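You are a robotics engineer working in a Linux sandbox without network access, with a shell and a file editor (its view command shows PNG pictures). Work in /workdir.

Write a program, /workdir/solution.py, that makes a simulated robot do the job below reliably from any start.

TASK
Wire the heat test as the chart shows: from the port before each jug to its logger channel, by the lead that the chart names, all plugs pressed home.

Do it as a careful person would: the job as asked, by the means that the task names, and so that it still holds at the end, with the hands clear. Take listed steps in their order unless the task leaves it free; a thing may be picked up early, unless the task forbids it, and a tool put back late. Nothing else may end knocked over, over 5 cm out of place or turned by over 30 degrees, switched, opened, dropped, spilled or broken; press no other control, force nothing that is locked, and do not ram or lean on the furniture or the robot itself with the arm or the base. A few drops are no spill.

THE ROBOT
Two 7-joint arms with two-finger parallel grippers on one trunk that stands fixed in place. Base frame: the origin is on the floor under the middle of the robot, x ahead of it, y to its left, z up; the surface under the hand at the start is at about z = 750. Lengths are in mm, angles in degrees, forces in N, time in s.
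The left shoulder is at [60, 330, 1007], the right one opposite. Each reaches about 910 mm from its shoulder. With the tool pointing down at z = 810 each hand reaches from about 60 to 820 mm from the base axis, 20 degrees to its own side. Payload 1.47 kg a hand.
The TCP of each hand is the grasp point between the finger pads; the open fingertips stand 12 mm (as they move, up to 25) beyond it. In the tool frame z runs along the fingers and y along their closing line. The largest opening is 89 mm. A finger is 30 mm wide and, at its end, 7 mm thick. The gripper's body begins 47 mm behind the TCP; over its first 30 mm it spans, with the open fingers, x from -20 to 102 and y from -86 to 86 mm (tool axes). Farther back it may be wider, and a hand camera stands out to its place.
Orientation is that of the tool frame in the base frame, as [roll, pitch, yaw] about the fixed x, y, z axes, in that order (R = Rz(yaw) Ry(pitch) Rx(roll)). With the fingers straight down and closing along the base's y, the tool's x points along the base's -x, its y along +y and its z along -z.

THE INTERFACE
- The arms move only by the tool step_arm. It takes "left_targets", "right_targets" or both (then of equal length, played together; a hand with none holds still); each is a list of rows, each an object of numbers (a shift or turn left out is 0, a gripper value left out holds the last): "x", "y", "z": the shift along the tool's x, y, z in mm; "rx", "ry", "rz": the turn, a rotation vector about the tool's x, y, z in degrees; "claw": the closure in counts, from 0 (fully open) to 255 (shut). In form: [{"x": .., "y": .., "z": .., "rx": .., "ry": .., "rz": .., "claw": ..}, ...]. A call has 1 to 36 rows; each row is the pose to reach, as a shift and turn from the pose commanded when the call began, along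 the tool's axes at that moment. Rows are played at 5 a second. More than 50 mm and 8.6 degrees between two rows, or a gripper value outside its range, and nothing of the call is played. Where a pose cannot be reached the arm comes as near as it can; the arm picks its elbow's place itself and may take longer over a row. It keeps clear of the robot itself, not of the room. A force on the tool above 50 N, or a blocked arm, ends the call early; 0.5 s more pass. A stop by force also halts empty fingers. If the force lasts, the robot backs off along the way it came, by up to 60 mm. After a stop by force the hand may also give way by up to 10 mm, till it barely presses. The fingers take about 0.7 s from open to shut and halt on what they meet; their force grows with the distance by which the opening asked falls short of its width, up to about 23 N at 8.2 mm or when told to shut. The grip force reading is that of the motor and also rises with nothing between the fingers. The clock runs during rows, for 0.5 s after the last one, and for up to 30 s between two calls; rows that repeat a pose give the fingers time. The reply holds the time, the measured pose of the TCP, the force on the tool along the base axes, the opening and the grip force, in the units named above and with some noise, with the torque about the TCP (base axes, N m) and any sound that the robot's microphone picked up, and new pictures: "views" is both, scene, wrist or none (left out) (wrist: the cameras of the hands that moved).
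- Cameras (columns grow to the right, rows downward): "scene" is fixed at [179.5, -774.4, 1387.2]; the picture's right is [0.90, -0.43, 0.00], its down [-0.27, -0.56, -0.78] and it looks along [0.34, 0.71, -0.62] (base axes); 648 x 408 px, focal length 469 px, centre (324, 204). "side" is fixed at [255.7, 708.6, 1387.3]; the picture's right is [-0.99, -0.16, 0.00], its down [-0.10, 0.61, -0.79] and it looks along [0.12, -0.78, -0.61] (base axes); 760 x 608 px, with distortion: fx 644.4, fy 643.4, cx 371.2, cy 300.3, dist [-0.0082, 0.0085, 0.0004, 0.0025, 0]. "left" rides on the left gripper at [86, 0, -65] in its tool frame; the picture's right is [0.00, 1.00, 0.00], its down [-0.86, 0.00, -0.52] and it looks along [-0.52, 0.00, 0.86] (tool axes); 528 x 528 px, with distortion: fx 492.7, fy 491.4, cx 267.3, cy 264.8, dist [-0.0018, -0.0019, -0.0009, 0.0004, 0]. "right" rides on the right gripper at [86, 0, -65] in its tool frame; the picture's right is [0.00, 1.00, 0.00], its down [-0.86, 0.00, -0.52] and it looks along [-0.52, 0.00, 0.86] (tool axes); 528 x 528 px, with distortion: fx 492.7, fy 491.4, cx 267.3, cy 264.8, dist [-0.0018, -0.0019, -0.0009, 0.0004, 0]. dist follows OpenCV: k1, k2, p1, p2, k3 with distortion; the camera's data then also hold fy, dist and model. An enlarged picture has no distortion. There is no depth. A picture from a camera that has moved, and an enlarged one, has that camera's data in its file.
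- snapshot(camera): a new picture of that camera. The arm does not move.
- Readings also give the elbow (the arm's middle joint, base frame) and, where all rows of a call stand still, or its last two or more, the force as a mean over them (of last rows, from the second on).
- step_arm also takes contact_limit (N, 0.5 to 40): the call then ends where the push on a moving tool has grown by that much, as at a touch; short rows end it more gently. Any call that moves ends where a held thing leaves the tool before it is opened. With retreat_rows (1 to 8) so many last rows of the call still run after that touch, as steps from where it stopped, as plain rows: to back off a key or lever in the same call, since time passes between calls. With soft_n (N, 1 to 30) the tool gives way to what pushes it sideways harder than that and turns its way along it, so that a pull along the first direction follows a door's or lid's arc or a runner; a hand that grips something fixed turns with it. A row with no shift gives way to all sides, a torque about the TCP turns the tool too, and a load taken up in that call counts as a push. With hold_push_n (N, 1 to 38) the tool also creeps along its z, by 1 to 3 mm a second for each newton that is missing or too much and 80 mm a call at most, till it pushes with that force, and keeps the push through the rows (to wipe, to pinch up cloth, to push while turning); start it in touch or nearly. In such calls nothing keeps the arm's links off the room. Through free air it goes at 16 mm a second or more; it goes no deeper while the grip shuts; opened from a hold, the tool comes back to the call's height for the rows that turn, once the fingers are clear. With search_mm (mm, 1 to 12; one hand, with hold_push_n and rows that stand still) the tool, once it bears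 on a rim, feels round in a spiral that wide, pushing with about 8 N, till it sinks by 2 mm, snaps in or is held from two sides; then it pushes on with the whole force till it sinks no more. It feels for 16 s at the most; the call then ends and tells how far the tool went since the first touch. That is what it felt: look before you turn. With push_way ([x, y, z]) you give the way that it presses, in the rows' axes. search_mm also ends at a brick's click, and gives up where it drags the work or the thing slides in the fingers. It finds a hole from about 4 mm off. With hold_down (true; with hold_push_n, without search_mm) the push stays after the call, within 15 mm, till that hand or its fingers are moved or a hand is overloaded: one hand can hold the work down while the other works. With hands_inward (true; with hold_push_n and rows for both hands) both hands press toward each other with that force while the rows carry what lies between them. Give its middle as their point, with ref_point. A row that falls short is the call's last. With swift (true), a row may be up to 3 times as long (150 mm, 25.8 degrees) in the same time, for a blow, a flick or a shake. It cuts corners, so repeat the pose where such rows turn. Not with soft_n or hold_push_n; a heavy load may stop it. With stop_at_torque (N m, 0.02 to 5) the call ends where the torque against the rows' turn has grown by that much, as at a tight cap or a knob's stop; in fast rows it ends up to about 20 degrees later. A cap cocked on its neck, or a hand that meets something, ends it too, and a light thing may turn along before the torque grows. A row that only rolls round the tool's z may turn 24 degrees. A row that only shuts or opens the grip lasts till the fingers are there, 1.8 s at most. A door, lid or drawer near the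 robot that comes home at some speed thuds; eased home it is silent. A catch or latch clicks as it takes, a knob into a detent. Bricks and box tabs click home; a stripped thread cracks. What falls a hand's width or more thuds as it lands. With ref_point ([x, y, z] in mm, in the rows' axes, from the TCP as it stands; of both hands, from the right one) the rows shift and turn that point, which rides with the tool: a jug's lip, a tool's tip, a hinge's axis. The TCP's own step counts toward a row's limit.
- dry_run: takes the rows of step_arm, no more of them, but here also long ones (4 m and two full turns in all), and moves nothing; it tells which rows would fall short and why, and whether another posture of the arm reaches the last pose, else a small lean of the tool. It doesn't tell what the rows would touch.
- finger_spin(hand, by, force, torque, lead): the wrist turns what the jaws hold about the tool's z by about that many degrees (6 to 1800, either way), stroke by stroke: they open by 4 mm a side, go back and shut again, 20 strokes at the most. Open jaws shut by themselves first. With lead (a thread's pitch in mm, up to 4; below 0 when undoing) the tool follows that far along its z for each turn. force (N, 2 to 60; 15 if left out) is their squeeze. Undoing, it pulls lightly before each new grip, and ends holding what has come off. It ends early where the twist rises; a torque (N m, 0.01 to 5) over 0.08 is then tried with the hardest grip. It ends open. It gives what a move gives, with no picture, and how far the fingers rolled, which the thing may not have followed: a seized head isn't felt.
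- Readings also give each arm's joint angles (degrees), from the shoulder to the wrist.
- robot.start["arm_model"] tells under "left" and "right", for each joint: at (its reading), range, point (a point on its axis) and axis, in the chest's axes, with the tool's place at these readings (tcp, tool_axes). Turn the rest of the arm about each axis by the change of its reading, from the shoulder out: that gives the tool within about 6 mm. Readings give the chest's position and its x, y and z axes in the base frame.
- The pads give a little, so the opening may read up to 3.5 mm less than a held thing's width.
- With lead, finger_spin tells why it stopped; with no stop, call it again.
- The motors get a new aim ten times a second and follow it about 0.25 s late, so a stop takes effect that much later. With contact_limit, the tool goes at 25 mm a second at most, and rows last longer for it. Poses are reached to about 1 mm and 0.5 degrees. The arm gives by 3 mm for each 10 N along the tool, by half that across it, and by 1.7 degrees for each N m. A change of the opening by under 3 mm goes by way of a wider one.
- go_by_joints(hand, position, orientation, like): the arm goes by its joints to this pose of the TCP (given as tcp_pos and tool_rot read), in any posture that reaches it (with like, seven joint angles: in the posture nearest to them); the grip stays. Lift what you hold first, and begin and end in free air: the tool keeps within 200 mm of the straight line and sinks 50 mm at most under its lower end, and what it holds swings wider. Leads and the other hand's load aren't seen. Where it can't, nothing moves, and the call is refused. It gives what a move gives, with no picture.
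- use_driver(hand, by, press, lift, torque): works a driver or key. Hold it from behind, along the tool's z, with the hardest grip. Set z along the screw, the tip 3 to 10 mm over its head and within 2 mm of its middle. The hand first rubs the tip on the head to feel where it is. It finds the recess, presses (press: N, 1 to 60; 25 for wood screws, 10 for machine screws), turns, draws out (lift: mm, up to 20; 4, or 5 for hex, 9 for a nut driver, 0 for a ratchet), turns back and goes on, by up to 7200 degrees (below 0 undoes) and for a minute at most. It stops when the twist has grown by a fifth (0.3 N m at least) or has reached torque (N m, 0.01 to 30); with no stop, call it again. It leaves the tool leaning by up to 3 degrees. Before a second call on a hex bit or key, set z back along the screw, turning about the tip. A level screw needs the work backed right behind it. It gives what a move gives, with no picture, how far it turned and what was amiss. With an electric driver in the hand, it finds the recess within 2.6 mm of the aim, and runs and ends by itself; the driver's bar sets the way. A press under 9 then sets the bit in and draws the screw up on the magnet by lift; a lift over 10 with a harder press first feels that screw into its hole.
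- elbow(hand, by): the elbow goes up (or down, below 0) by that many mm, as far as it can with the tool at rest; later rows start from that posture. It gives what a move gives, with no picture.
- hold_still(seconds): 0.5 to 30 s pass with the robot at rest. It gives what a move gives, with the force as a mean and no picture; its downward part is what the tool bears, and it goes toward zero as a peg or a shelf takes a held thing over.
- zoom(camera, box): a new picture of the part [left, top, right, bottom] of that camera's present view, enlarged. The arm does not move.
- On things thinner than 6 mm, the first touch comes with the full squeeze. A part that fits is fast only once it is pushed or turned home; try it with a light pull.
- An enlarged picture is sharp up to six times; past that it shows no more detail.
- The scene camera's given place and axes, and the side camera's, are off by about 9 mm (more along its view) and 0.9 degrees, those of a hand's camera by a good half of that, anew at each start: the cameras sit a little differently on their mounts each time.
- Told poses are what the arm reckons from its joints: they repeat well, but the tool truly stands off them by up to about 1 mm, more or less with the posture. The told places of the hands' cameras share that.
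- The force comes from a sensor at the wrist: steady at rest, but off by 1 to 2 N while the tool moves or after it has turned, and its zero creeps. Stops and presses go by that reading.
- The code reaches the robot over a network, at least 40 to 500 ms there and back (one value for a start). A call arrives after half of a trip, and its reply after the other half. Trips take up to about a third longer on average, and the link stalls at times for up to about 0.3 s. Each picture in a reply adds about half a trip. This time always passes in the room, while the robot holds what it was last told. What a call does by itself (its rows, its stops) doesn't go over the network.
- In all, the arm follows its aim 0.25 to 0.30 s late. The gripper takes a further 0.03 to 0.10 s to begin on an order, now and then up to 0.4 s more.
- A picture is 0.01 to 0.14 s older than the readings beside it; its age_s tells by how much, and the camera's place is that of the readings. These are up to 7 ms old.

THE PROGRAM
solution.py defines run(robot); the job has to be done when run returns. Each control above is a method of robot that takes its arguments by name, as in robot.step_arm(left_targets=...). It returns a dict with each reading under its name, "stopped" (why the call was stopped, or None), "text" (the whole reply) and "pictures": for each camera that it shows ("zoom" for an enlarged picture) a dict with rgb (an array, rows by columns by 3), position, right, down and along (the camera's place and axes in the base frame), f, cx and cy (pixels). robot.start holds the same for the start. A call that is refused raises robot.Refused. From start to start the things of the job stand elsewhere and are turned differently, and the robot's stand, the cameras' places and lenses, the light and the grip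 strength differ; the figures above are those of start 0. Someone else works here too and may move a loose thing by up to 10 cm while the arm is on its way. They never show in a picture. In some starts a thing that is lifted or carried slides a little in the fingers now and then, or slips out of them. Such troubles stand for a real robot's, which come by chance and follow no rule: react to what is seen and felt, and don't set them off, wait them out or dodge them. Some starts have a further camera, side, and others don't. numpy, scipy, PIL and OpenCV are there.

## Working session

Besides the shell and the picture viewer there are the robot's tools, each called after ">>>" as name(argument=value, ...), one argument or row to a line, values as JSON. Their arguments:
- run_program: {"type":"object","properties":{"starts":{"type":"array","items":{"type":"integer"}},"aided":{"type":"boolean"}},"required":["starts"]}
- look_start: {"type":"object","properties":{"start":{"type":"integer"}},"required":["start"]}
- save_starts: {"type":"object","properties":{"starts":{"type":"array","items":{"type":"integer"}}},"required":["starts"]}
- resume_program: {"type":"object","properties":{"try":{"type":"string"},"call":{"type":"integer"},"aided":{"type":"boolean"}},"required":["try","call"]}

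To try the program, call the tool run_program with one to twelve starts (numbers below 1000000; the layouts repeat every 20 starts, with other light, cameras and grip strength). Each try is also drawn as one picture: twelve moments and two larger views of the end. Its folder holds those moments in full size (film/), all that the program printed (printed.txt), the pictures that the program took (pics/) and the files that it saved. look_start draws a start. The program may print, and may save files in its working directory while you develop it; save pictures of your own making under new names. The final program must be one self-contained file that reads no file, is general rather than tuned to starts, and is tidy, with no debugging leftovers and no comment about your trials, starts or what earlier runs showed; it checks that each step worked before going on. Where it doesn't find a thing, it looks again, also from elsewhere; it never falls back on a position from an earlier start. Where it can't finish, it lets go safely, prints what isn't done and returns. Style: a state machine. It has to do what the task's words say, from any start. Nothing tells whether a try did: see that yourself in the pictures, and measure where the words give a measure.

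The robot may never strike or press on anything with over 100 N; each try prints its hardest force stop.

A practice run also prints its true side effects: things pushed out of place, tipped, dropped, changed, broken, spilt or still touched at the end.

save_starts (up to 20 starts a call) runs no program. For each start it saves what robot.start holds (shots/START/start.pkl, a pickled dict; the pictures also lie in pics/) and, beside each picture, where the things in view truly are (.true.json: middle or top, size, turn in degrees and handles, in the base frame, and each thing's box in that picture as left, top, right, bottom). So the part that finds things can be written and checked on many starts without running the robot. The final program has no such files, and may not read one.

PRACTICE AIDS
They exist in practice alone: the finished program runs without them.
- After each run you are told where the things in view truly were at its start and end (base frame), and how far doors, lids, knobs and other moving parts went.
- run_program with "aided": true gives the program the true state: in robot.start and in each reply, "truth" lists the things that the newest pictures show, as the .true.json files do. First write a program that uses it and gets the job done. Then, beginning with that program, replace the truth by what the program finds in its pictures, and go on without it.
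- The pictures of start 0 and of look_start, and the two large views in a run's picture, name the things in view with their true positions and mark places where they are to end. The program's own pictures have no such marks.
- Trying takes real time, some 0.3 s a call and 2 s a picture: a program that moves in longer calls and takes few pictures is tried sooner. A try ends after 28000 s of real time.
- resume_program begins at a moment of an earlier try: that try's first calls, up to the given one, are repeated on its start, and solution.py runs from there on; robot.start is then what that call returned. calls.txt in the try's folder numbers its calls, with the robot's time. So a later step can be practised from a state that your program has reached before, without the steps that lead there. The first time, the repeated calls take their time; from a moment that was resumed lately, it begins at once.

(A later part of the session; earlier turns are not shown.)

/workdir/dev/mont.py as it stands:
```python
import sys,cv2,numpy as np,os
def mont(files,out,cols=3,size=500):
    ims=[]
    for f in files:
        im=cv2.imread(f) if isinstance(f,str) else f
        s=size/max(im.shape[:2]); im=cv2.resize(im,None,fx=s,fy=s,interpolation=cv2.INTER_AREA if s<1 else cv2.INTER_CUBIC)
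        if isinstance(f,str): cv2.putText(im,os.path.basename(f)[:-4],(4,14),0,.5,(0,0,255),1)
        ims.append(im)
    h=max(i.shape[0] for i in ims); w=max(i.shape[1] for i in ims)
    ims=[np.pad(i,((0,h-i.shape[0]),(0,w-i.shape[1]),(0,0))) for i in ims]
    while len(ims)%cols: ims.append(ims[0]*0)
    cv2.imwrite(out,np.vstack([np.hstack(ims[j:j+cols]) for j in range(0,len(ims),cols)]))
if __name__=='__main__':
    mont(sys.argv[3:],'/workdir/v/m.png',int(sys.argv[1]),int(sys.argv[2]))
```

```bash
cd /workdir; ls; ls runs; cat parts/10_geometry.py parts/20_board.py
```

```text
dev
parts
pics
runs
shots
solution.py
start0
v
002_start0
003_start0
004_start0
005_start1
005_start17
005_start7
006_start0
007_start10
008_start0
008_start14
008_start3
008_start9
"""Wire the heat test as its chart shows.

The hand cameras find the board (which also calibrates them), read the chart and find the plugs.
A lying plug is taken with the hand leaning 45 degrees toward its cable; leaning 45 degrees the
other way, the same grip holds it upright over its socket, where it is pressed in till it snaps.
Lengths are in mm, angles in degrees, forces in N.
"""
import itertools
from dataclasses import dataclass

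import cv2
import numpy as np
from scipy import ndimage
from scipy.optimize import least_squares, linear_sum_assignment
from scipy.spatial.transform import Rotation

X, Y, Z = np.eye(3)
SIDE = {"left": 1, "right": -1}
OTHER = {"left": "right", "right": "left"}
TABLE_Z = 750.0
TOOL_DOWN = np.diag([-1.0, 1.0, -1.0])

# The board's frame has its origin on the table under the middle of the row of channels.
CHANNELS = np.array([[0.0, 75.0 - 30.0 * i, 55.0] for i in range(6)])
PORTS = np.array([[-28.0, y, 39.0] for y in (275.0, 165.0, -165.0, -275.0)])
SOCKETS = np.vstack([CHANNELS, PORTS])
SOCKET_RADIUS = 3.6


# ---------------------------------------------------------------- geometry and cameras

def unit(v):
    v = np.asarray(v, float)
    return v / np.linalg.norm(v, axis=-1, keepdims=True)


def turn(axis, degrees):
    return Rotation.from_rotvec(np.asarray(axis) * degrees, degrees=True).as_matrix()


def turn_between(a, b):
    """Rotation vector that takes orientation a to b, in a's axes."""
    return Rotation.from_matrix(a.T @ b).as_rotvec(degrees=True)


def angle_between(a, b):
    return float(np.degrees(np.arccos(np.clip(unit(a) @ unit(b), -1, 1))))


def sample(image, uv):
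    """Interpolated values of an image at pixel places of any shape."""
    flat = np.asarray(uv, np.float32).reshape(-1, 2)
    padded = np.pad(flat, ((0, 1024 - len(flat) % 1024), (0, 0))).reshape(-1, 1024, 2)
    values = cv2.remap(image, padded, None, cv2.INTER_LINEAR, borderMode=cv2.BORDER_REPLICATE)
    return values.reshape(-1, *image.shape[2:])[:len(flat)].reshape(*uv.shape[:-1], *image.shape[2:])


class View:
    """A picture with its camera. mount is the camera's shift and turn from its told place."""

    def __init__(self, picture, hand, mount):
        self.rgb = np.ascontiguousarray(picture["rgb"], np.float32)
        self.hand = hand
        self.told_place = np.array(picture["position"], float)
        axes = np.c_[picture["right"], picture["down"], picture["along"]]
        self.told_axes = Rotation.from_matrix(axes).as_matrix()
        self.focal = np.array([picture["f"], picture.get("fy", picture["f"])], float)
        self.centre = np.array([picture["cx"], picture["cy"]], float) - 0.5
        self.distortion = np.array(picture.get("dist", np.zeros(5)), float)
        self.remount(mount)

    def remount(self, mount):
        self.place = self.told_place + self.told_axes @ mount[:3]
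        self.axes = self.told_axes @ turn(mount[3:], 1)

    def project(self, points):
        local = (np.asarray(points) - self.place) @ self.axes
        flat = np.clip(local[..., :2] / np.maximum(local[..., 2:], 1.0), -2, 2)
        x, y = flat[..., 0], flat[..., 1]
        k1, k2, p1, p2, k3 = self.distortion
        r2 = x * x + y * y
        gain = 1 + r2 * (k1 + r2 * (k2 + r2 * k3)) + 2 * (p1 * y + p2 * x)
        return np.stack([x * gain + p2 * r2, y * gain + p1 * r2], -1) * self.focal + self.centre

    def rays(self, uv):
        flat = (np.asarray(uv, float) - self.centre) / self.focal
        ideal = cv2.undistortPoints(flat.reshape(-1, 1, 2), np.eye(3), self.distortion)[:, 0]
        return unit(np.c_[ideal, np.ones(len(ideal))] @ self.axes.T).reshape(*flat.shape[:-1], 3)

    def inside(self, uv, margin=2):
        size = np.array(self.rgb.shape[1::-1])
        return ((uv >= margin) & (uv <= size - 1 - margin)).all(-1)

    def shows(self, points):
        """Whether all these points are in the picture and clear of the corners that open fingers hide."""
        uv = self.project(points)
        across, down = ((uv - self.centre) / self.focal).T
        return bool((self.inside(uv) & ((abs(across) < 0.34) | (down < 0.2))).all())

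    def colours(self, points):
        """The colours seen toward these points, and which of the points are in the picture."""
        uv = self.project(points)
        return sample(self.rgb, uv), self.inside(uv)


def level_grid(xs, ys, z):
    gx, gy = np.meshgrid(xs, ys, indexing="ij")
    return np.dstack([gx, gy, np.full(gx.shape, float(z))])


# ---------------------------------------------------------------- the board

@dataclass
class Board:
    origin: np.ndarray
    yaw: float

    def to_base(self, points):
        return np.asarray(points, float) @ turn(Z, self.yaw).T + self.origin

    def from_base(self, points):
        return (np.asarray(points, float) - self.origin) @ turn(Z, self.yaw)


def ring_score(image, per_mm):
    """How well the edges round each pixel of a plan view make a socket's rim, up to 1."""
    smooth = cv2.GaussianBlur(image, (0, 0), 0.35 * per_mm)
    gx, gy = (cv2.Sobel(smooth, cv2.CV_32F, *way) * per_mm / 8 for way in ((1, 0), (0, 1)))
    strength = (gx * gx + gy * gy).sum(2) + 30
    reach = np.arange(-5 * per_mm, 5 * per_mm + 1) / per_mm
    spot = reach[None, :] + 1j * reach[:, None]
    ring = np.exp(-0.5 * ((abs(spot) - SOCKET_RADIUS) / 0.5) ** 2)
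    kernel = ring / ring.sum() * np.exp(2j * np.angle(spot))
    return (cv2.filter2D((gx * gx - gy * gy).sum(2) / strength, -1, kernel.real)
            + cv2.filter2D((2 * gx * gy).sum(2) / strength, -1, kernel.imag))


def find_board(views):
    """The board's rough place from the pattern of its ten sockets, or None."""
    xs, ys = np.arange(300.0, 780.0), np.arange(-650.0, 650.0)
    rims = {}
    for height in np.unique(SOCKETS[:, 2]):
        best = np.zeros((len(xs), len(ys)), np.float32)
        for view in views:
            plan, seen = view.colours(level_grid(xs, ys, TABLE_Z + height))
            best = np.maximum(best, ring_score(plan, 1) * seen)
        best = cv2.dilate(np.clip((best - 0.5) / 0.35, 0, 1), np.ones((11, 11)))
        rims[height] = cv2.GaussianBlur(best, (0, 0), 3)
    top, board = 4.0, None
    for yaw in np.arange(-24.0, 24.1, 1.0):
        total = 0
        for x, y, height in SOCKETS @ turn(Z, yaw).T:
            shift = np.array([[1, 0, -y], [0, 1, -x]])
            total = total + cv2.warpAffine(rims[round(height)], shift, (len(ys), len(xs)))
        _, score, _, (j, i) = cv2.minMaxLoc(total)
        if score > top:
            top, board = score, Board(np.array([xs[i], ys[j], TABLE_Z]), yaw)
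    return board


def find_socket(view, place, reach):
    """The pixel of the socket within reach of this place, or None."""
    per_mm = 4
    span = np.arange(-(reach + 5) * per_mm, (reach + 5) * per_mm + 1) / per_mm
    grid = level_grid(place[0] + span, place[1] + span, place[2])
    plan, seen = view.colours(grid)
    whole = ndimage.minimum_filter(seen, 10 * per_mm + 1, mode="constant")
    score = ring_score(plan, per_mm) * whole
    _, top, _, (j, i) = cv2.minMaxLoc(score)
    if top < 0.7:
        return None
    near = np.s_[i - 5:i + 6, j - 5:j + 6]
    weight = np.maximum(score[near] - 0.95 * top, 0)
    return view.project(np.tensordot(weight, grid[near], 2) / weight.sum())


def calibrate(views, board):
    """Fit the board's place and both cameras' mounts to the sockets seen.

    Returns the board, the mounts, and for each hand how often it saw each socket where it fits.
    """
    def unpack(p):
        mounts = {"left": p[4:10], "right": p[10:16]}
        for view in views:
            view.remount(mounts[view.hand])
        return Board(p[:3], p[3]), mounts

    def misses(p):
        sockets = unpack(p)[0].to_base(SOCKETS)
        return np.array([(view.project(sockets[k]) - uv) / view.focal
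                         * np.linalg.norm(sockets[k] - view.place) for view, k, uv in sightings])

    start = fit = np.r_[board.origin, board.yaw, np.zeros(12)]
    spread = np.r_[50, 50, 2, 10, np.tile([4, 4, 6, 0.5, 0.5, 0.5], 2)]
    for reach in (14, 6, 3):
        sockets = unpack(fit)[0].to_base(SOCKETS)
        sightings = [(view, k, uv) for view in views for k, place in enumerate(sockets)
                     if (uv := find_socket(view, place, reach)) is not None]
        fit = least_squares(lambda p: np.r_[misses(p).ravel(), 0.6 * (p - start) / spread],
                            fit, loss="soft_l1", f_scale=0.7).x
    counts = {hand: np.zeros(len(SOCKETS), int) for hand in SIDE}
    for (view, k, _), miss in zip(sightings, misses(fit)):
        counts[view.hand][k] += np.linalg.norm(miss) < 1.5
    return *unpack(fit), counts
```

```bash
cd /workdir; cat parts/30_plugs.py parts/50_rig.py
```

```text
# ---------------------------------------------------------------- colours and plugs

# Hue and its tolerance; white has no hue.
LEAD_HUES = {"yellow": (53, 16), "orange": (22, 11), "purple": (287, 30), "white": None}
BODY_RADIUS, BODY_LENGTH, PIN_RADIUS, PIN_LENGTH, SLEEVE_LENGTH = 7.5, 30.0, 3.0, 30.0, 10.0


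@dataclass
class Plug:
    colour: str
    shoulder: np.ndarray  # where the pin leaves the body
    way: np.ndarray       # toward the pin's tip
    score: float = 0.0

    def at(self, along):
        return self.shoulder + np.multiply.outer(along, self.way)


def ramp(value, low, high):
    return np.clip((value - low) / (high - low), 0, 1)


def likeness(rgb, colour):
    """How much each pixel looks like a lead of this colour, 0 to 1."""
    hsv = cv2.cvtColor(np.asarray(rgb, np.float32).reshape(-1, 1, 3), cv2.COLOR_RGB2HSV)
    hue, saturation, value = np.moveaxis(hsv.reshape(rgb.shape), -1, 0)
    if LEAD_HUES[colour] is None:
        return ramp(saturation, 0.32, 0.17) * ramp(value, 60, 190)
    middle, tolerance = LEAD_HUES[colour]
    off = abs((hue - middle + 180) % 360 - 180) / tolerance
    return ramp(off, 1.3, 0.8) * ramp(saturation, 0.2, 0.4) * ramp(value, 20, 60)


def outline_frames(view, shoulders, ways):
    """Per plug pose: its axis, the way across it in the picture, and the way toward the camera."""
    across = np.cross(ways, view.place - shoulders)
    across /= np.linalg.norm(across, axis=1, keepdims=True) + 1e-9
    return np.stack([ways, across, np.cross(across, ways)], 1)


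def side_edge(first, last, offset):
    return [(along, offset, 0, 0, 1, 0) for along in np.linspace(first, last, 6)]


def end_edge(along):
    return [(along, BODY_RADIUS * np.sin(a), BODY_RADIUS * np.cos(a), 1, 0, 0) for a in np.linspace(-0.9, 0.9, 6)]


def tip_edge():
    return [(PIN_LENGTH + PIN_RADIUS * (np.cos(a) - 1), PIN_RADIUS * np.sin(a), 0, np.cos(a), np.sin(a), 0)
            for a in np.linspace(-0.7, 0.7, 6)]


# The parts of a plug's outline, as points and normals in the outline frame, and their weights.
OUTLINE_POINTS = np.vstack([side_edge(-27, -3, BODY_RADIUS), side_edge(-27, -3, -BODY_RADIUS),
                            side_edge(4, 26, PIN_RADIUS), side_edge(4, 26, -PIN_RADIUS),
                            end_edge(0), end_edge(-BODY_LENGTH), tip_edge()])
OUTLINE_WEIGHTS = np.array([0.18, 0.18, 0.11, 0.11, 0.16, 0.16, 0.1])
BODY_POINTS = np.array([(a, b, 5.0) for a in (-26, -19, -11, -4) for b in (-4.0, 0.0, 4.0)])
SLEEVE_POINTS = np.array([(-34.5, 0, 3.5), (-36.5, 0, 3.0)])
CABLE_POINTS = np.array([(-45.0, b, 1.5) for b in (-3.0, -1.5, 0.0, 1.5, 3.0)])


def surface_match(view, colour, shoulders, ways, tail=True):
    """Per plug pose, 0 to 1: has the body the lead's colour, with dark sleeve and cable as its tail?"""
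    frames = outline_frames(view, shoulders, ways)
    body, seen = view.colours(shoulders[:, None] + BODY_POINTS @ frames)
    match = (likeness(body, colour) * seen).mean(1)
    if not tail:
        return match
    sleeve, _ = view.colours(shoulders[:, None] + SLEEVE_POINTS @ frames)
    cable, _ = view.colours(shoulders[:, None] + CABLE_POINTS @ frames)
    darkness = ramp(sleeve.max(2).mean(1) / (body.max(2).mean(1) + 1), 0.9, 0.5)
    return match * (0.3 + 0.7 * darkness) * (0.4 + 0.6 * ramp(likeness(cable, colour).max(1), 0, 0.6))


def outline_match(view, shoulders, ways, slack):
    """Per plug pose, 0 to 1: does the picture change across its outline, within slack mm?"""
    frames = outline_frames(view, shoulders, ways)
    slack = max(slack, 0.8 * np.linalg.norm(shoulders[0] - view.place) / view.focal[0])
    points, normals = OUTLINE_POINTS[:, :3], OUTLINE_POINTS[:, 3:]
    inner, _ = view.colours(shoulders[:, None] + (points - slack * normals) @ frames)
    outer, seen = view.colours(shoulders[:, None] + (points + slack * normals) @ frames)
    change = np.linalg.norm(np.sqrt(outer) - np.sqrt(inner), axis=2) * seen
    parts = (change / (change + 2.0)).reshape(len(ways), len(OUTLINE_WEIGHTS), -1).mean(2)
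    return np.exp(np.log(parts + 0.1) @ OUTLINE_WEIGHTS) - 0.1


def fit_plug(views, plug, shifts, turns, pivot=-15.0, stiffness=0.004, tail=True):
    """The plug's pose that matches the views best.

    The rows of shifts (mm) and turns (rotation vectors, about the axis point at pivot) are the
    ways in which it may differ from the pose given, each as long as the difference to expect.
    """
    shifts, turns = np.reshape(shifts, (-1, 3)), np.reshape(turns, (-1, 3))
    random = np.random.default_rng(0)
    count = len(shifts) + len(turns)
    best = np.zeros((1, count))
    for spread, slack in zip(np.geomspace(1.0, 0.02, 9), np.geomspace(2.0, 0.3, 9)):
        tries = np.vstack([best, random.choice(best, 500) + spread * random.normal(size=(500, count))])
        ways = turn(tries[:, len(shifts):] @ turns, 1) @ plug.way
        shoulders = plug.at(pivot) + tries[:, :len(shifts)] @ shifts - pivot * ways
        scores = np.mean([0.5 * surface_match(view, plug.colour, shoulders, ways, tail)
                          + outline_match(view, shoulders, ways, slack) for view in views], 0)
        order = np.argsort(stiffness * (tries ** 2).sum(1) - scores)[:20]
        best = tries[order]
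    return Plug(plug.colour, shoulders[order[0]], ways[order[0]], scores[order[0]])


def find_plugs(views, colour, low, high, height):
    """Plugs of this colour lying about level between the corners low and high, the best first."""
    spots = level_grid(np.arange(low[0], high[0], 2.0), np.arange(low[1], high[1], 2.0), height)
    headings = turn(np.arange(0, 360, 10.0)[:, None] * Z, 1) @ X
    guesses = []
    for view in views:
        plan, seen = view.colours(spots)
        middles = spots[cv2.blur(likeness(plan, colour) * seen, (5, 5)) > 0.55]
        sleeves, _ = view.colours(middles[:, None] - 20.5 * headings + 3 * Z)
        rows, columns = np.nonzero(sleeves.max(2) < 0.82 * view.colours(middles)[0].max(1)[:, None])
        if len(rows) == 0:
            continue
        ways = headings[columns]
        shoulders = middles[rows] + ways * BODY_LENGTH / 2
        surface = surface_match(view, colour, shoulders, ways)
        keep = np.argsort(-surface)[:6000]
        scores = surface[keep] * outline_match(view, shoulders[keep], ways[keep], 2.0)
        guesses += [Plug(colour, shoulders[k], ways[k], s) for k, s in zip(keep, scores) if s > 0.18]
    found = []
    for guess in distinct(guesses, 0.0)[:6]:
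        showing = [view for view in views if view.shows(guess.at([-46, -10, 30]))]
        if showing:
            found.append(fit_plug(showing, guess, np.diag([2.5, 2.5, 1.0]), [6 * Z, 2 * np.cross(Z, guess.way)]))
    return distinct(found, -15.0)


def distinct(plugs, along):
    """The best of each bunch of plugs whose axis points at along lie together."""
    kept = []
    for plug in sorted(plugs, key=lambda p: -p.score):
        if all(np.linalg.norm(plug.at(along) - other.at(along)) > 12 for other in kept):
            kept.append(plug)
    return kept


# ---------------------------------------------------------------- moving and looking

CAMERA_IN_TOOL = np.array([86.0, 0.0, -65.0])
CAMERA_LEAN = 31.2
WORK_POSTURE = np.array([-45.0, -30.0, 75.0, 120.0, 10.0, 70.0, 115.0])
REST_POSTURE = np.array([-45.0, 0.0, 0.0, 100.0, -10.0, 70.0, 80.0])


@dataclass
class Pose:
    place: np.ndarray
    axes: np.ndarray

    def shifted(self, by):
        return Pose(self.place + by, self.axes)

    def to_base(self, points):
        return np.asarray(points) @ self.axes.T + self.place

    def from_base(self, points):
        return (np.asarray(points) - self.place) @ self.axes

    def steps_to(self, goal, mm, degrees):
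        shift, spin = goal.place - self.place, turn_between(self.axes, goal.axes)
        count = max(1, int(np.ceil(max(np.linalg.norm(shift) / mm, np.linalg.norm(spin) / degrees))))
        return [Pose(self.place + shift * k / count, self.axes @ turn(spin, k / count))
                for k in range(1, count + 1)]

    def row_to(self, goal):
        values = np.r_[self.from_base(goal.place), turn_between(self.axes, goal.axes)]
        return dict(zip(("x", "y", "z", "rx", "ry", "rz"), values.tolist()))

    def near(self, other, mm, degrees):
        return (np.linalg.norm(self.place - other.place) < mm
                and np.linalg.norm(turn_between(self.axes, other.axes)) < degrees)


def camera_pose(target, distance, heading, slant):
    """The tool's pose whose camera looks at target along heading, slant degrees off straight down."""
    axes = turn(Z, heading) @ turn(Y, CAMERA_LEAN - slant) @ TOOL_DOWN
    along = turn(Z, heading) @ turn(Y, -slant) @ -Z
    return Pose(np.asarray(target) - distance * along - axes @ CAMERA_IN_TOOL, axes)


def closure(opening):
    """The gripper's counts for an opening."""
    return int(round(np.interp(opening, [0, 16.1, 32.9, 54.1, 88.8], [255, 210, 160, 100, 0])))


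class ArmModel:
    """An arm's kinematics, to choose postures with room in all joints."""

    def __init__(self, start, hand):
        model, chest = start["arm_model"][hand], np.array(start["chest position"])
        self.side = SIDE[hand]
        self.zero, self.limits = np.array(model["at"]), np.array(model["range"])
        self.points, self.axes = np.array(model["point"]) + chest, unit(model["axis"])
        self.tool = Pose(np.array(model["tcp"]) + chest,
                         Rotation.from_matrix(np.array(model["tool_axes"]).T).as_matrix())

    def forward(self, joints):
        """For rows of joint angles: tool places, tool axes, and the joints' points and axes."""
        spin, shift = np.tile(np.eye(3), (len(joints), 1, 1)), np.zeros((len(joints), 3))
        points, axes = [], []
        for point, axis, angles in zip(self.points, self.axes, (joints - self.zero).T):
            points.append(spin @ point + shift)
            axes.append(spin @ axis)
            spin = spin @ turn(angles[:, None] * axis, 1)
            shift = points[-1] - spin @ point
        return spin @ self.tool.place + shift, spin @ self.tool.axes, np.stack(points, 1), np.stack(axes, 1)

    def solve(self, pose, joints, rounds=40, margin=10):
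        """Bring rows of joint angles to a pose; also tells which of them got there."""
        for _ in range(rounds):
            place, axes, points, hinges = self.forward(joints)
            error = np.c_[(pose.place - place) / 300,
                          Rotation.from_matrix(pose.axes @ axes.transpose(0, 2, 1)).as_rotvec()]
            effect = np.concatenate([np.cross(hinges, place[:, None] - points) / 300, hinges], 2)
            normal = effect.transpose(0, 2, 1) @ effect + 1e-3 * np.eye(6)
            step = (effect @ np.linalg.solve(normal, error[..., None]))[..., 0]
            step /= np.maximum(1, abs(step).max(1) / 0.4)[:, None]
            joints = np.clip(joints + np.degrees(step), self.limits[:, 0] + margin, self.limits[:, 1] - margin)
        return joints, np.linalg.norm(error, axis=1) < 0.01

    def posture(self, pose, like=WORK_POSTURE):
        """Joint angles near like for a pose, elbow up and on its own side, or None."""
        seeds = like + np.random.default_rng(0).normal(0, 35, (60, 7))
        joints, reached = self.solve(pose, seeds)
        elbows = self.forward(joints)[2][:, 3]
        joints = joints[reached & (elbows[:, 2] > 1050) & (elbows[:, 1] * self.side > 50)]
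        if len(joints) == 0:
            return None
        room = np.minimum(joints - self.limits[:, 0], self.limits[:, 1] - joints)
        strain = ((joints - like) ** 2 + 10 * np.maximum(40 - room, 0) ** 2).sum(1)
        return joints[strain.argmin()]


class Rig:
    """The robot's calls in terms of base-frame poses; keeps the newest readings and sounds."""

    def __init__(self, robot):
        self.robot, self.reading = robot, robot.start
        self.mounts = {hand: np.zeros(6) for hand in SIDE}
        self.arms = {hand: ArmModel(robot.start, hand) for hand in SIDE}
        self.sounds = []
        self.tool_in_camera = {}
        for hand in SIDE:
            camera, tool = self.told_camera(self.start_view(hand)), self.pose(hand)
            self.tool_in_camera[hand] = Pose(camera.from_base(tool.place), camera.axes.T @ tool.axes)

    @staticmethod
    def told_camera(view):
        return Pose(view.told_place, view.told_axes)

    def tool_of(self, view):
        """The tool's pose when this picture was taken."""
        camera, tool = self.told_camera(view), self.tool_in_camera[view.hand]
        return Pose(camera.to_base(tool.place), camera.axes @ tool.axes)

    def start_view(self, hand):
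        return View(self.robot.start["pictures"][hand], hand, self.mounts[hand])

    def note(self, reply):
        self.reading = reply
        for line in reply["text"].splitlines():
            if line.startswith("heard:"):
                self.sounds += [word.strip() for word in line[6:].split(",")]
        return reply

    def pose(self, hand):
        axes = Rotation.from_euler("xyz", self.reading[f"{hand}_tool_rot"], degrees=True).as_matrix()
        return Pose(np.array(self.reading[f"{hand}_tcp_pos"], float), axes)

    def force(self, hand):
        return np.array(self.reading[f"{hand}_contact_force"], float)

    def width(self, hand):
        return self.reading[f"{hand}_width"]

    def joints(self, hand):
        return np.array(self.reading[f"{hand}_joint angles"], float)

    def play(self, hand, rows, **options):
        return self.note(self.robot.step_arm(**{f"{hand}_targets": rows}, **options))

    def move(self, hand, *goals, step=40.0, opening=None, settle=0, **options):
        """Go along straight lines through these poses; tells whether the last was reached."""
        path = [self.pose(hand)]
        for goal in goals:
            path += path[-1].steps_to(goal, step, 7.5)
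        path = path[1:] + path[-1:] * settle
        for first in range(0, len(path), 22):
            here = self.pose(hand)
            if not here.near(path[first], 49, 8.5):
                return False
            rows = [here.row_to(pose) for pose in path[first:first + 22]]
            if opening is not None:
                rows[0]["claw"] = closure(opening)
            if self.play(hand, rows, **options)["stopped"]:
                return False
        return self.pose(hand).near(goals[-1], 6, 3)

    def can_move(self, hand, *goals):
        path = [self.pose(hand)]
        for goal in goals:
            path += path[-1].steps_to(goal, 100, 15)
        try:
            reply = self.robot.dry_run(**{f"{hand}_targets": [path[0].row_to(pose) for pose in path[1:]]})
        except self.robot.Refused:
            return False
        return "every row is in reach" in reply["text"]

    def swing(self, hand, goal, like=WORK_POSTURE):
        """Go to a pose by the joints, into a roomy posture near like."""
        posture = self.arms[hand].posture(goal, like)
        if posture is None:
            return False
        angles = Rotation.from_matrix(goal.axes).as_euler("xyz", degrees=True)
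        try:
            reply = self.robot.go_by_joints(hand=hand, position=goal.place.tolist(),
                                            orientation=angles.tolist(), like=posture.tolist())
        except self.robot.Refused:
            return False
        return not self.note(reply)["stopped"] and self.pose(hand).near(goal, 6, 3)

    def travel(self, hand, *goals, **options):
        """Go through poses in free air: in straight lines if the joints allow, else by the joints."""
        if self.can_move(hand, *goals):
            return self.move(hand, *goals, **options)
        if len(goals) > 1:
            return all(self.travel(hand, goal, **options) for goal in goals)
        return self.swing(hand, goals[0]) and self.move(hand, goals[0], **options)

    def grip(self, hand, opening):
        return self.play(hand, [{"claw": closure(opening)}])

    def look(self, hand):
        return View(self.robot.snapshot(camera=hand)["pictures"][hand], hand, self.mounts[hand])
```

```bash
cd /workdir; cat dev/tap.py dev/e5.py dev/lib.py dev/tr.sh
```

```text
# ---- development tap: logs every call and keeps the pictures
import pickle as _pickle, time as _time
class Tap:
    def __init__(s,robot):
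        s._r=robot; s.start=robot.start; s.Refused=robot.Refused; s.log=[]; s.n=0; s.tag=None; s.f=open('trace.txt','w'); s.last=robot.start; s.truth=None
    def __getattr__(s,name):
        fn=getattr(s._r,name)
        def call(**kw):
            s.n+=1
            h=kw.get('hand') or kw.get('camera') or ('left' if 'left_targets' in kw else 'right')
            try: r=fn(**kw)
            except s.Refused as e:
                print(s.n,name,h,'REFUSED',e,file=s.f,flush=True); raise
            opt={k:(len(v) if 'targets' in k else v) for k,v in kw.items() if k not in('hand','camera','position','orientation','like','push_way')}
            if 'left_tcp_pos' in r:
                s.last=r
                print(s.n,name,h,opt,'t',r['time'],r[h+'_tcp_pos'],r[h+'_tool_rot'],'F',r[h+'_contact_force'],'w',r[h+'_width'],'q',[round(a) for a in r[h+'_joint angles']],'e',[round(a) for a in r[h+'_elbow']],[t[:150] for t in r['text'].split('chest axes')[1].split('\n')[1:]] or '',file=s.f,flush=True)
            else: print(s.n,name,h,opt,r['text'][:200],'pic',len(s.log),file=s.f,flush=True)
            if r.get('pictures'):
                s.truth=r.get('truth')
                pics={k:{**p,'rgb':cv2.imencode('.png',np.ascontiguousarray(p['rgb']))[1]} for k,p in r['pictures'].items()}
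                s.log.append(dict(tag=s.tag,n=s.n,hand=h,pictures=pics,truth=r.get('truth'),reading={k:v for k,v in s.last.items() if k not in('pictures','text')}))
            return r
        return call
    def save(s,**extra): _pickle.dump((s.log,extra),open('log.pkl','wb'))
def grip_axes(way,back,lean=45.0):
    c,s=np.cos(np.radians(lean)),np.sin(np.radians(lean))
    z,x=s*way-c*back,c*way+s*back
    return np.c_[x,np.cross(z,x),z]
def pick_pose(plug,depth=7.5):
    way=unit(plug.way*[1,1,0]); axes=grip_axes(way,Z)
    return Pose(plug.at(-25.)-depth*Z-axes@[-15,0,25],axes)
def upright(held,shoulder,heading):
    back=turn(Z,heading)@-X
    n=unit(np.cross(Y,held.way))
    axes=np.c_[-Z,back,np.cross(-Z,back)]@np.c_[held.way,n,np.cross(held.way,n)].T
    return Pose(shoulder-axes@held.shoulder,axes)
def run(robot):
  tap=Tap(robot); rig=Rig(tap); ex={}
  np.set_printoptions(precision=1,suppress=True,linewidth=170)
  try: job(robot,tap,rig,ex)
  finally: tap.save(**ex)
def job(robot,tap,rig,ex):
    views=[View(robot.start['pictures'][h],h,np.zeros(6)) for h in SIDE]
    board=find_board(views)
    mid=board.to_base([0,0,55])
    park={h:camera_pose([370,640*sg,750],400,-60*sg,10) for h,sg in SIDE.items()}
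    rig.swing('right',park['right'],REST_POSTURE)
    for h,sg in SIDE.items():
        tap.tag='chart'
        rig.swing(h,camera_pose(board.to_base([350,0,170]),720,-16*sg,68)); rig.look(h)
        tap.tag='cal'
        for a in ((mid+[0,40*sg,0],330,-30*sg,58),(mid,330,-40*sg,12),(mid+[0,60*sg,0],380,-85*sg,25)):
            rig.travel(h,camera_pose(*a),settle=2); views.append(rig.look(h))
        rig.swing(h,park[h],REST_POSTURE)
    board,rig.mounts,counts=calibrate(views,board)
    ex.update(board=(board.origin,board.yaw),mounts=rig.mounts)
    def true(p):
        T=[(p.at(-5)-t['centre'],t['tilt']) for t in tap.truth or [] if t['name']==p.colour+' plug']
        return min(T,key=lambda t:np.linalg.norm(t[0])) if T else None
    def inhand(h,held):
        tap.tag='held'; v=rig.look(h); T=rig.tool_of(v)
        p=Plug(held.colour,T.to_base(held.shoulder),T.axes@held.way); y=T.axes[:,1]; n=np.cross(y,p.way)
        p=fit_plug([v],p,[3*p.way,1.5*y,.7*n],[3*y,1*n],pivot=-25.,tail=False)
        new=Plug(held.colour,T.from_base(p.shoulder),p.way@T.axes,p.score)
        print('   held',new.at(-25.),round(np.degrees(np.arctan2(new.way[2],new.way[0])),1),round(p.score,2),true(p),rig.width(h),file=tap.f)
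        return new if angle_between(new.way,held.way)>4 else Plug(held.colour,held.shoulder+held.way*((new.shoulder-held.shoulder)@held.way),held.way)
    for col,port,ch in (('purple',3,4),('orange',2,1),('white',1,5),('yellow',0,2)):
        first='left' if port<2 else 'right'
        for h,sock,isport in ((first,PORTS[port],True),(OTHER[first],CHANNELS[ch-1],False)):
            sg=SIDE[h]; tap.tag='plugs'; print('==',col,h,file=tap.f)
            rig.swing(h,camera_pose(board.to_base([-160,260*sg,0]),400,-90*sg,0)); rig.grip(h,89); v=rig.look(h)
            P=[p for p in find_plugs([v],col,board.origin+[-300,-550,0],board.origin+[-55,550,0],757.5) if p.way[1]*sg>0]
            plug=P[0]; print('   found',plug.shoulder,round(plug.score,2),true(plug),file=tap.f)
            for up in (75,20):
                assert rig.travel(h,pick_pose(plug).shifted(up*Z),settle=1,opening=45 if up>50 else 24); tap.tag='near'; v=rig.look(h)
                plug=fit_plug([v],plug,np.diag([2.5,2.5,.4]),[3*Z],tail=up>50); print('   near',round(plug.score,2),true(plug),file=tap.f)
            rig.move(h,pick_pose(plug).shifted(9*Z),pick_pose(plug).shifted(-3*Z),step=2,contact_limit=3)
            rig.grip(h,0); T=rig.pose(h)
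            held=Plug(col,T.from_base(plug.shoulder)*[1,0,1],unit(plug.way@T.axes*[1,0,1]))
            print('   expect',held.at(-25.),file=tap.f)
            rig.move(h,T.shifted(50*Z-15*plug.way),step=20); held=inhand(h,held)
            at=lambda d,az=35 if isport else 30: upright(held,board.to_base(sock+d)+PIN_LENGTH*Z,board.yaw-sg*az)
            W=[at([-75,10*sg,55],60)] if isport else [at([-100,10*sg,65],60)]
            assert rig.travel(h,*W,at([0,0,40]),at([0,0,8]),step=25,settle=1)
            held=inhand(h,held)
            rig.sounds=[]
            rig.move(h,at([0,0,3]),step=3)
            ok=rig.move(h,at([0,0,-7]),step=2,contact_limit=6)
            dn=(rig.pose(h).axes.T@-Z).tolist()
            if not ok: rig.play(h,[{}]*5,hold_push_n=12,search_mm=5,push_way=dn)
            rig.play(h,[{}]*14,hold_push_n=20,push_way=dn)
            gap=rig.pose(h).to_base(held.shoulder)-board.to_base(sock)
            print(col,h,ok,gap,rig.sounds)
            tap.tag='in'; rig.look(h)
            rig.grip(h,22); T=rig.pose(h)
            rig.move(h,T.shifted(-45*T.axes[:,2]),T.shifted(-45*T.axes[:,2]+110*Z),step=20)
            rig.travel(h,camera_pose(board.to_base([-60,0,0]),560,-40*sg,30),opening=89); tap.tag='top'; rig.look(h)
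            rig.swing(h,park[h],REST_POSTURE)
import glob,pickle,time,sys,json
exec(''.join(open(f).read() for f in sorted(glob.glob('/workdir/parts/*.py'))))
sys.path.insert(0,'/workdir/dev')
from mont import mont
np.set_printoptions(precision=1,suppress=True,linewidth=170)
def loadrun(d):
    log,extra=pickle.load(open(d+'/log.pkl','rb'))
    for e in log:
        for k,p in e['pictures'].items():
            p['rgb']=cv2.imdecode(p['rgb'],1)
            h=k if k in SIDE else e['hand']
            e['view']=View(p,h,extra['mounts'].get(h,np.zeros(6)))
    return log,extra
def draw(view,plugs,im=None,scale=1):
    if im is None: im=cv2.resize(view.rgb[:,:,::-1].astype(np.uint8),None,fx=scale,fy=scale,interpolation=cv2.INTER_CUBIC)
    for p in plugs:
        uv=view.project(p.shoulder+OUTLINE_POINTS[:,:3]@outline_frames(view,p.shoulder[None],p.way[None])[0])
        for u in (uv+.5)*scale-.5: cv2.circle(im,(int(u[0]*16),int(u[1]*16)),16,(255,255,0),-1,cv2.LINE_AA,4)
    return im
#!/bin/bash
grep -v -e snapshot -e 'every row is in reach' $1/trace.txt | sed -E "s/step_arm //; s/'(left|right)_targets': //; s/ e \[[^]]*\]//; s/, /,/g; s/the force on the tool changed by as much as was asked.*/TOUCH/; s/; the commanded pose[^']*//" | cut -c1-${2:-210}
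```

```bash
cd /workdir; cat runs/008_start0/printed.txt | head -30; dev/tr.sh runs/008_start0 260 | grep -e '==' -e hold_push -e contact_limit -e held -e expect | sed -E 's/ q \[[^]]*\]//'
```

```text
purple right True [ 0.3 -0.1 -0.3] ['snap']
purple left True [ 1.1 -1.6 -0.2] ['snap']
orange right True [1.  0.2 1.6] []
orange left True [ 0.6 -0.9 -1.6] ['snap']
white left True [ 2.  -1.9  9.5] []
white right True [0.8 0.9 2.2] []
yellow left True [ 1.1 -0.2 -1.2] ['snap']
yellow right True [ 0.1  0.5 -0.6] ['snap']
== purple right
37 right {12,'contact_limit': 3} t 66.1 [374.6,-257.7,778.4] [-180.0,-44.9,-90.1] F [0.2,-0.1,0.7] w 24.4 ["stopped in row 12 (right hand): TOUCH
   expect [-10.1   0.   19.2]
   held [-11.9  -0.5  17.9] 45.7 1.05 (array([-0.6,-0.6, 0.1]),90) 14.7
   held [-11.5  -0.2  17.7] 44.6 0.72 (array([0.4,0.2,1.4]),1) 14.7
45 right {6,'contact_limit': 6} t 78.7 [423.4,-356.2,842.3] [179.5,44.1,-145.2] F [0.8,2.5,0.5] w 14.7 
46 right {14,'hold_push_n': 20} t 82.4 [423.2,-356.7,819.1] [179.8,44.8,-144.7] F [-7.0,2.8,18.8] w 14.7 ['heard: snap']
== purple left
63 left {12,'contact_limit': 3} t 108.5 [371.8,89.7,778.6] [-180.0,-45.1,88.7] F [-0.2,0.1,0.8] w 23.7 ["stopped in row 12 (left hand): TOUCH
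   expect [-9.7 -0.  19.8]
   held [-10.3  -0.1  19. ] 44.9 1.01 (array([ 0.2,-0.1, 0.6]),90) 14.7
   held [-10.4   0.   19.3] 42.8 0.88 (array([0.1,0.3,1.1]),2) 14.7
71 left {6,'contact_limit': 6} t 121.4 [448.4,-73.8,859.5] [179.2,46.9,149.3] F [-2.0,-0.7,0.7] w 14.7 
72 left {14,'hold_push_n': 20} t 125.1 [449.5,-74.9,835.5] [179.1,48.9,149.4] F [-5.2,3.4,18.6] w 14.7 ['heard: snap']
== orange right
90 right {12,'contact_limit': 3} t 154.7 [330.4,-320.0,778.5] [180.0,-45.0,-90.1] F [-0.1,0.1,0.4] w 23.7 ["stopped in row 12 (right hand): TOUCH
   expect [-9.7  0.  19.6]
   held [-11.4  -0.5  18.2] 45.6 1.06 (array([0.6,0. ,0.3]),90) 14.7
   held [-11.2  -0.3  18.4] 44.1 1.03 (array([ 0.5,-0. , 1. ]),1) 14.7
98 right {5,'contact_limit': 6} t 167.5 [423.0,-245.5,843.4] [-179.6,44.2,-144.1] F [-1.7,1.6,0.9] w 14.7 
99 right {14,'hold_push_n': 20} t 171.2 [423.5,-246.2,821.5] [-179.2,45.2,-143.8] F [-7.5,0.3,15.5] w 14.7 
== orange left
116 left {12,'contact_limit': 3} t 197.2 [330.1,194.3,778.6] [179.9,-44.6,98.8] F [-0.5,0.0,0.7] w 23.7 ["stopped in row 12 (left hand): TOUCH
   expect [-9.1 -0.  19.7]
   held [-9.9 -0.1 19.3] 45.2 1.04 (array([-0.3,-0.9,-0.1]),90) 14.7
   held [-9.  -0.1 20. ] 42.9 1.05 (array([-0.4, 0.5, 1.2]),2) 14.7
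124 left {6,'contact_limit': 6} t 210.2 [449.8,15.3,861.9] [179.8,44.3,150.0] F [1.3,-0.5,0.5] w 14.7 
125 left {14,'hold_push_n': 20} t 213.8 [450.0,15.1,837.0] [180.0,45.1,150.2] F [-4.6,1.9,18.1] w 14.7 ['heard: snap']
== white left
143 left {12,'contact_limit': 3} t 243.8 [285.7,175.7,778.8] [179.7,-44.9,90.2] F [0.0,0.1,0.4] w 23.9 ["stopped in row 12 (left hand): TOUCH
   expect [-9.3  0.  20.2]
   held [-10.2  -0.9  19.4] 45.4 0.93 (array([-1.3,-0.6,-0.2]),90) 14.7
   held [-10.1   0.3  19.2] 43.3 0.6 (array([-1.1, 0.7, 1. ]),1) 14.7
151 left {5,'contact_limit': 6} t 256.3 [422.2,106.9,844.9] [179.7,44.5,144.7] F [-0.5,-0.6,0.0] w 14.7 
152 left {14,'hold_push_n': 20} t 260.0 [423.8,105.9,830.6] [179.8,45.5,144.8] F [-5.1,2.7,19.3] w 14.7 
== white right
169 right {12,'contact_limit': 3} t 285.5 [299.3,-328.6,778.5] [-179.6,-45.3,-107.6] F [-0.2,-0.1,0.3] w 23.7 ["stopped in row 12 (right hand): TOUCH
   expect [-9.8  0.  19.8]
   held [-11.5  -0.3  18.5] 45.8 0.78 (array([-0.3,-0.4, 0.2]),90) 14.7
   held [-11.4  -0.3  18.5] 43.2 0.56 (array([-0.5,-0.3, 1.1]),1) 14.7
177 right {6,'contact_limit': 6} t 298.5 [449.6,-124.5,860.2] [179.8,44.6,-149.9] F [-0.1,2.3,0.3] w 14.7 
178 right {14,'hold_push_n': 20} t 302.2 [450.2,-124.1,838.1] [179.8,45.1,-149.9] F [-3.8,0.8,12.0] w 14.7 
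== yellow left
195 left {12,'contact_limit': 3} t 328.1 [234.9,199.7,778.7] [-180.0,-45.0,92.3] F [0.1,-0.2,0.1] w 24.4 ["stopped in row 12 (left hand): TOUCH
   expect [-9.4  0.  20.2]
   held [-10.   -0.   19.5] 45.1 1.07 (array([-0.8,-0.5, 0.4]),90) 14.7
   held [-9.8  0.1 19.4] 43.2 0.93 (array([-0.8, 0.8, 1. ]),1) 14.7
203 left {6,'contact_limit': 6} t 340.9 [421.8,217.6,845.1] [179.8,44.5,144.8] F [0.3,-2.1,0.9] w 14.7 
204 left {14,'hold_push_n': 20} t 344.6 [422.7,217.3,820.3] [179.5,45.3,144.9] F [-6.3,-0.1,19.3] w 14.7 ['heard: snap']
== yellow right
221 right {12,'contact_limit': 3} t 369.6 [276.1,-210.9,778.5] [179.9,-44.8,-111.5] F [-0.4,0.2,0.4] w 23.9 ["stopped in row 12 (right hand): TOUCH
   expect [-8.9  0.  20.4]
   held [-10.4  -0.1  18.9] 45.7 1.07 (array([ 0.3,-0.1, 1.3]),90) 14.7
   held [-10.4  -0.2  19. ] 44.1 0.96 (array([-0.2, 0.1, 1.2]),2) 14.7
229 right {6,'contact_limit': 6} t 382.0 [449.1,-34.8,859.6] [179.7,44.7,-150.1] F [0.1,0.1,-0.3] w 14.7 
230 right {14,'hold_push_n': 20} t 385.7 [449.2,-34.7,836.0] [179.4,45.8,-150.4] F [-4.4,-0.8,18.4] w 14.7 ['heard: snap']
```

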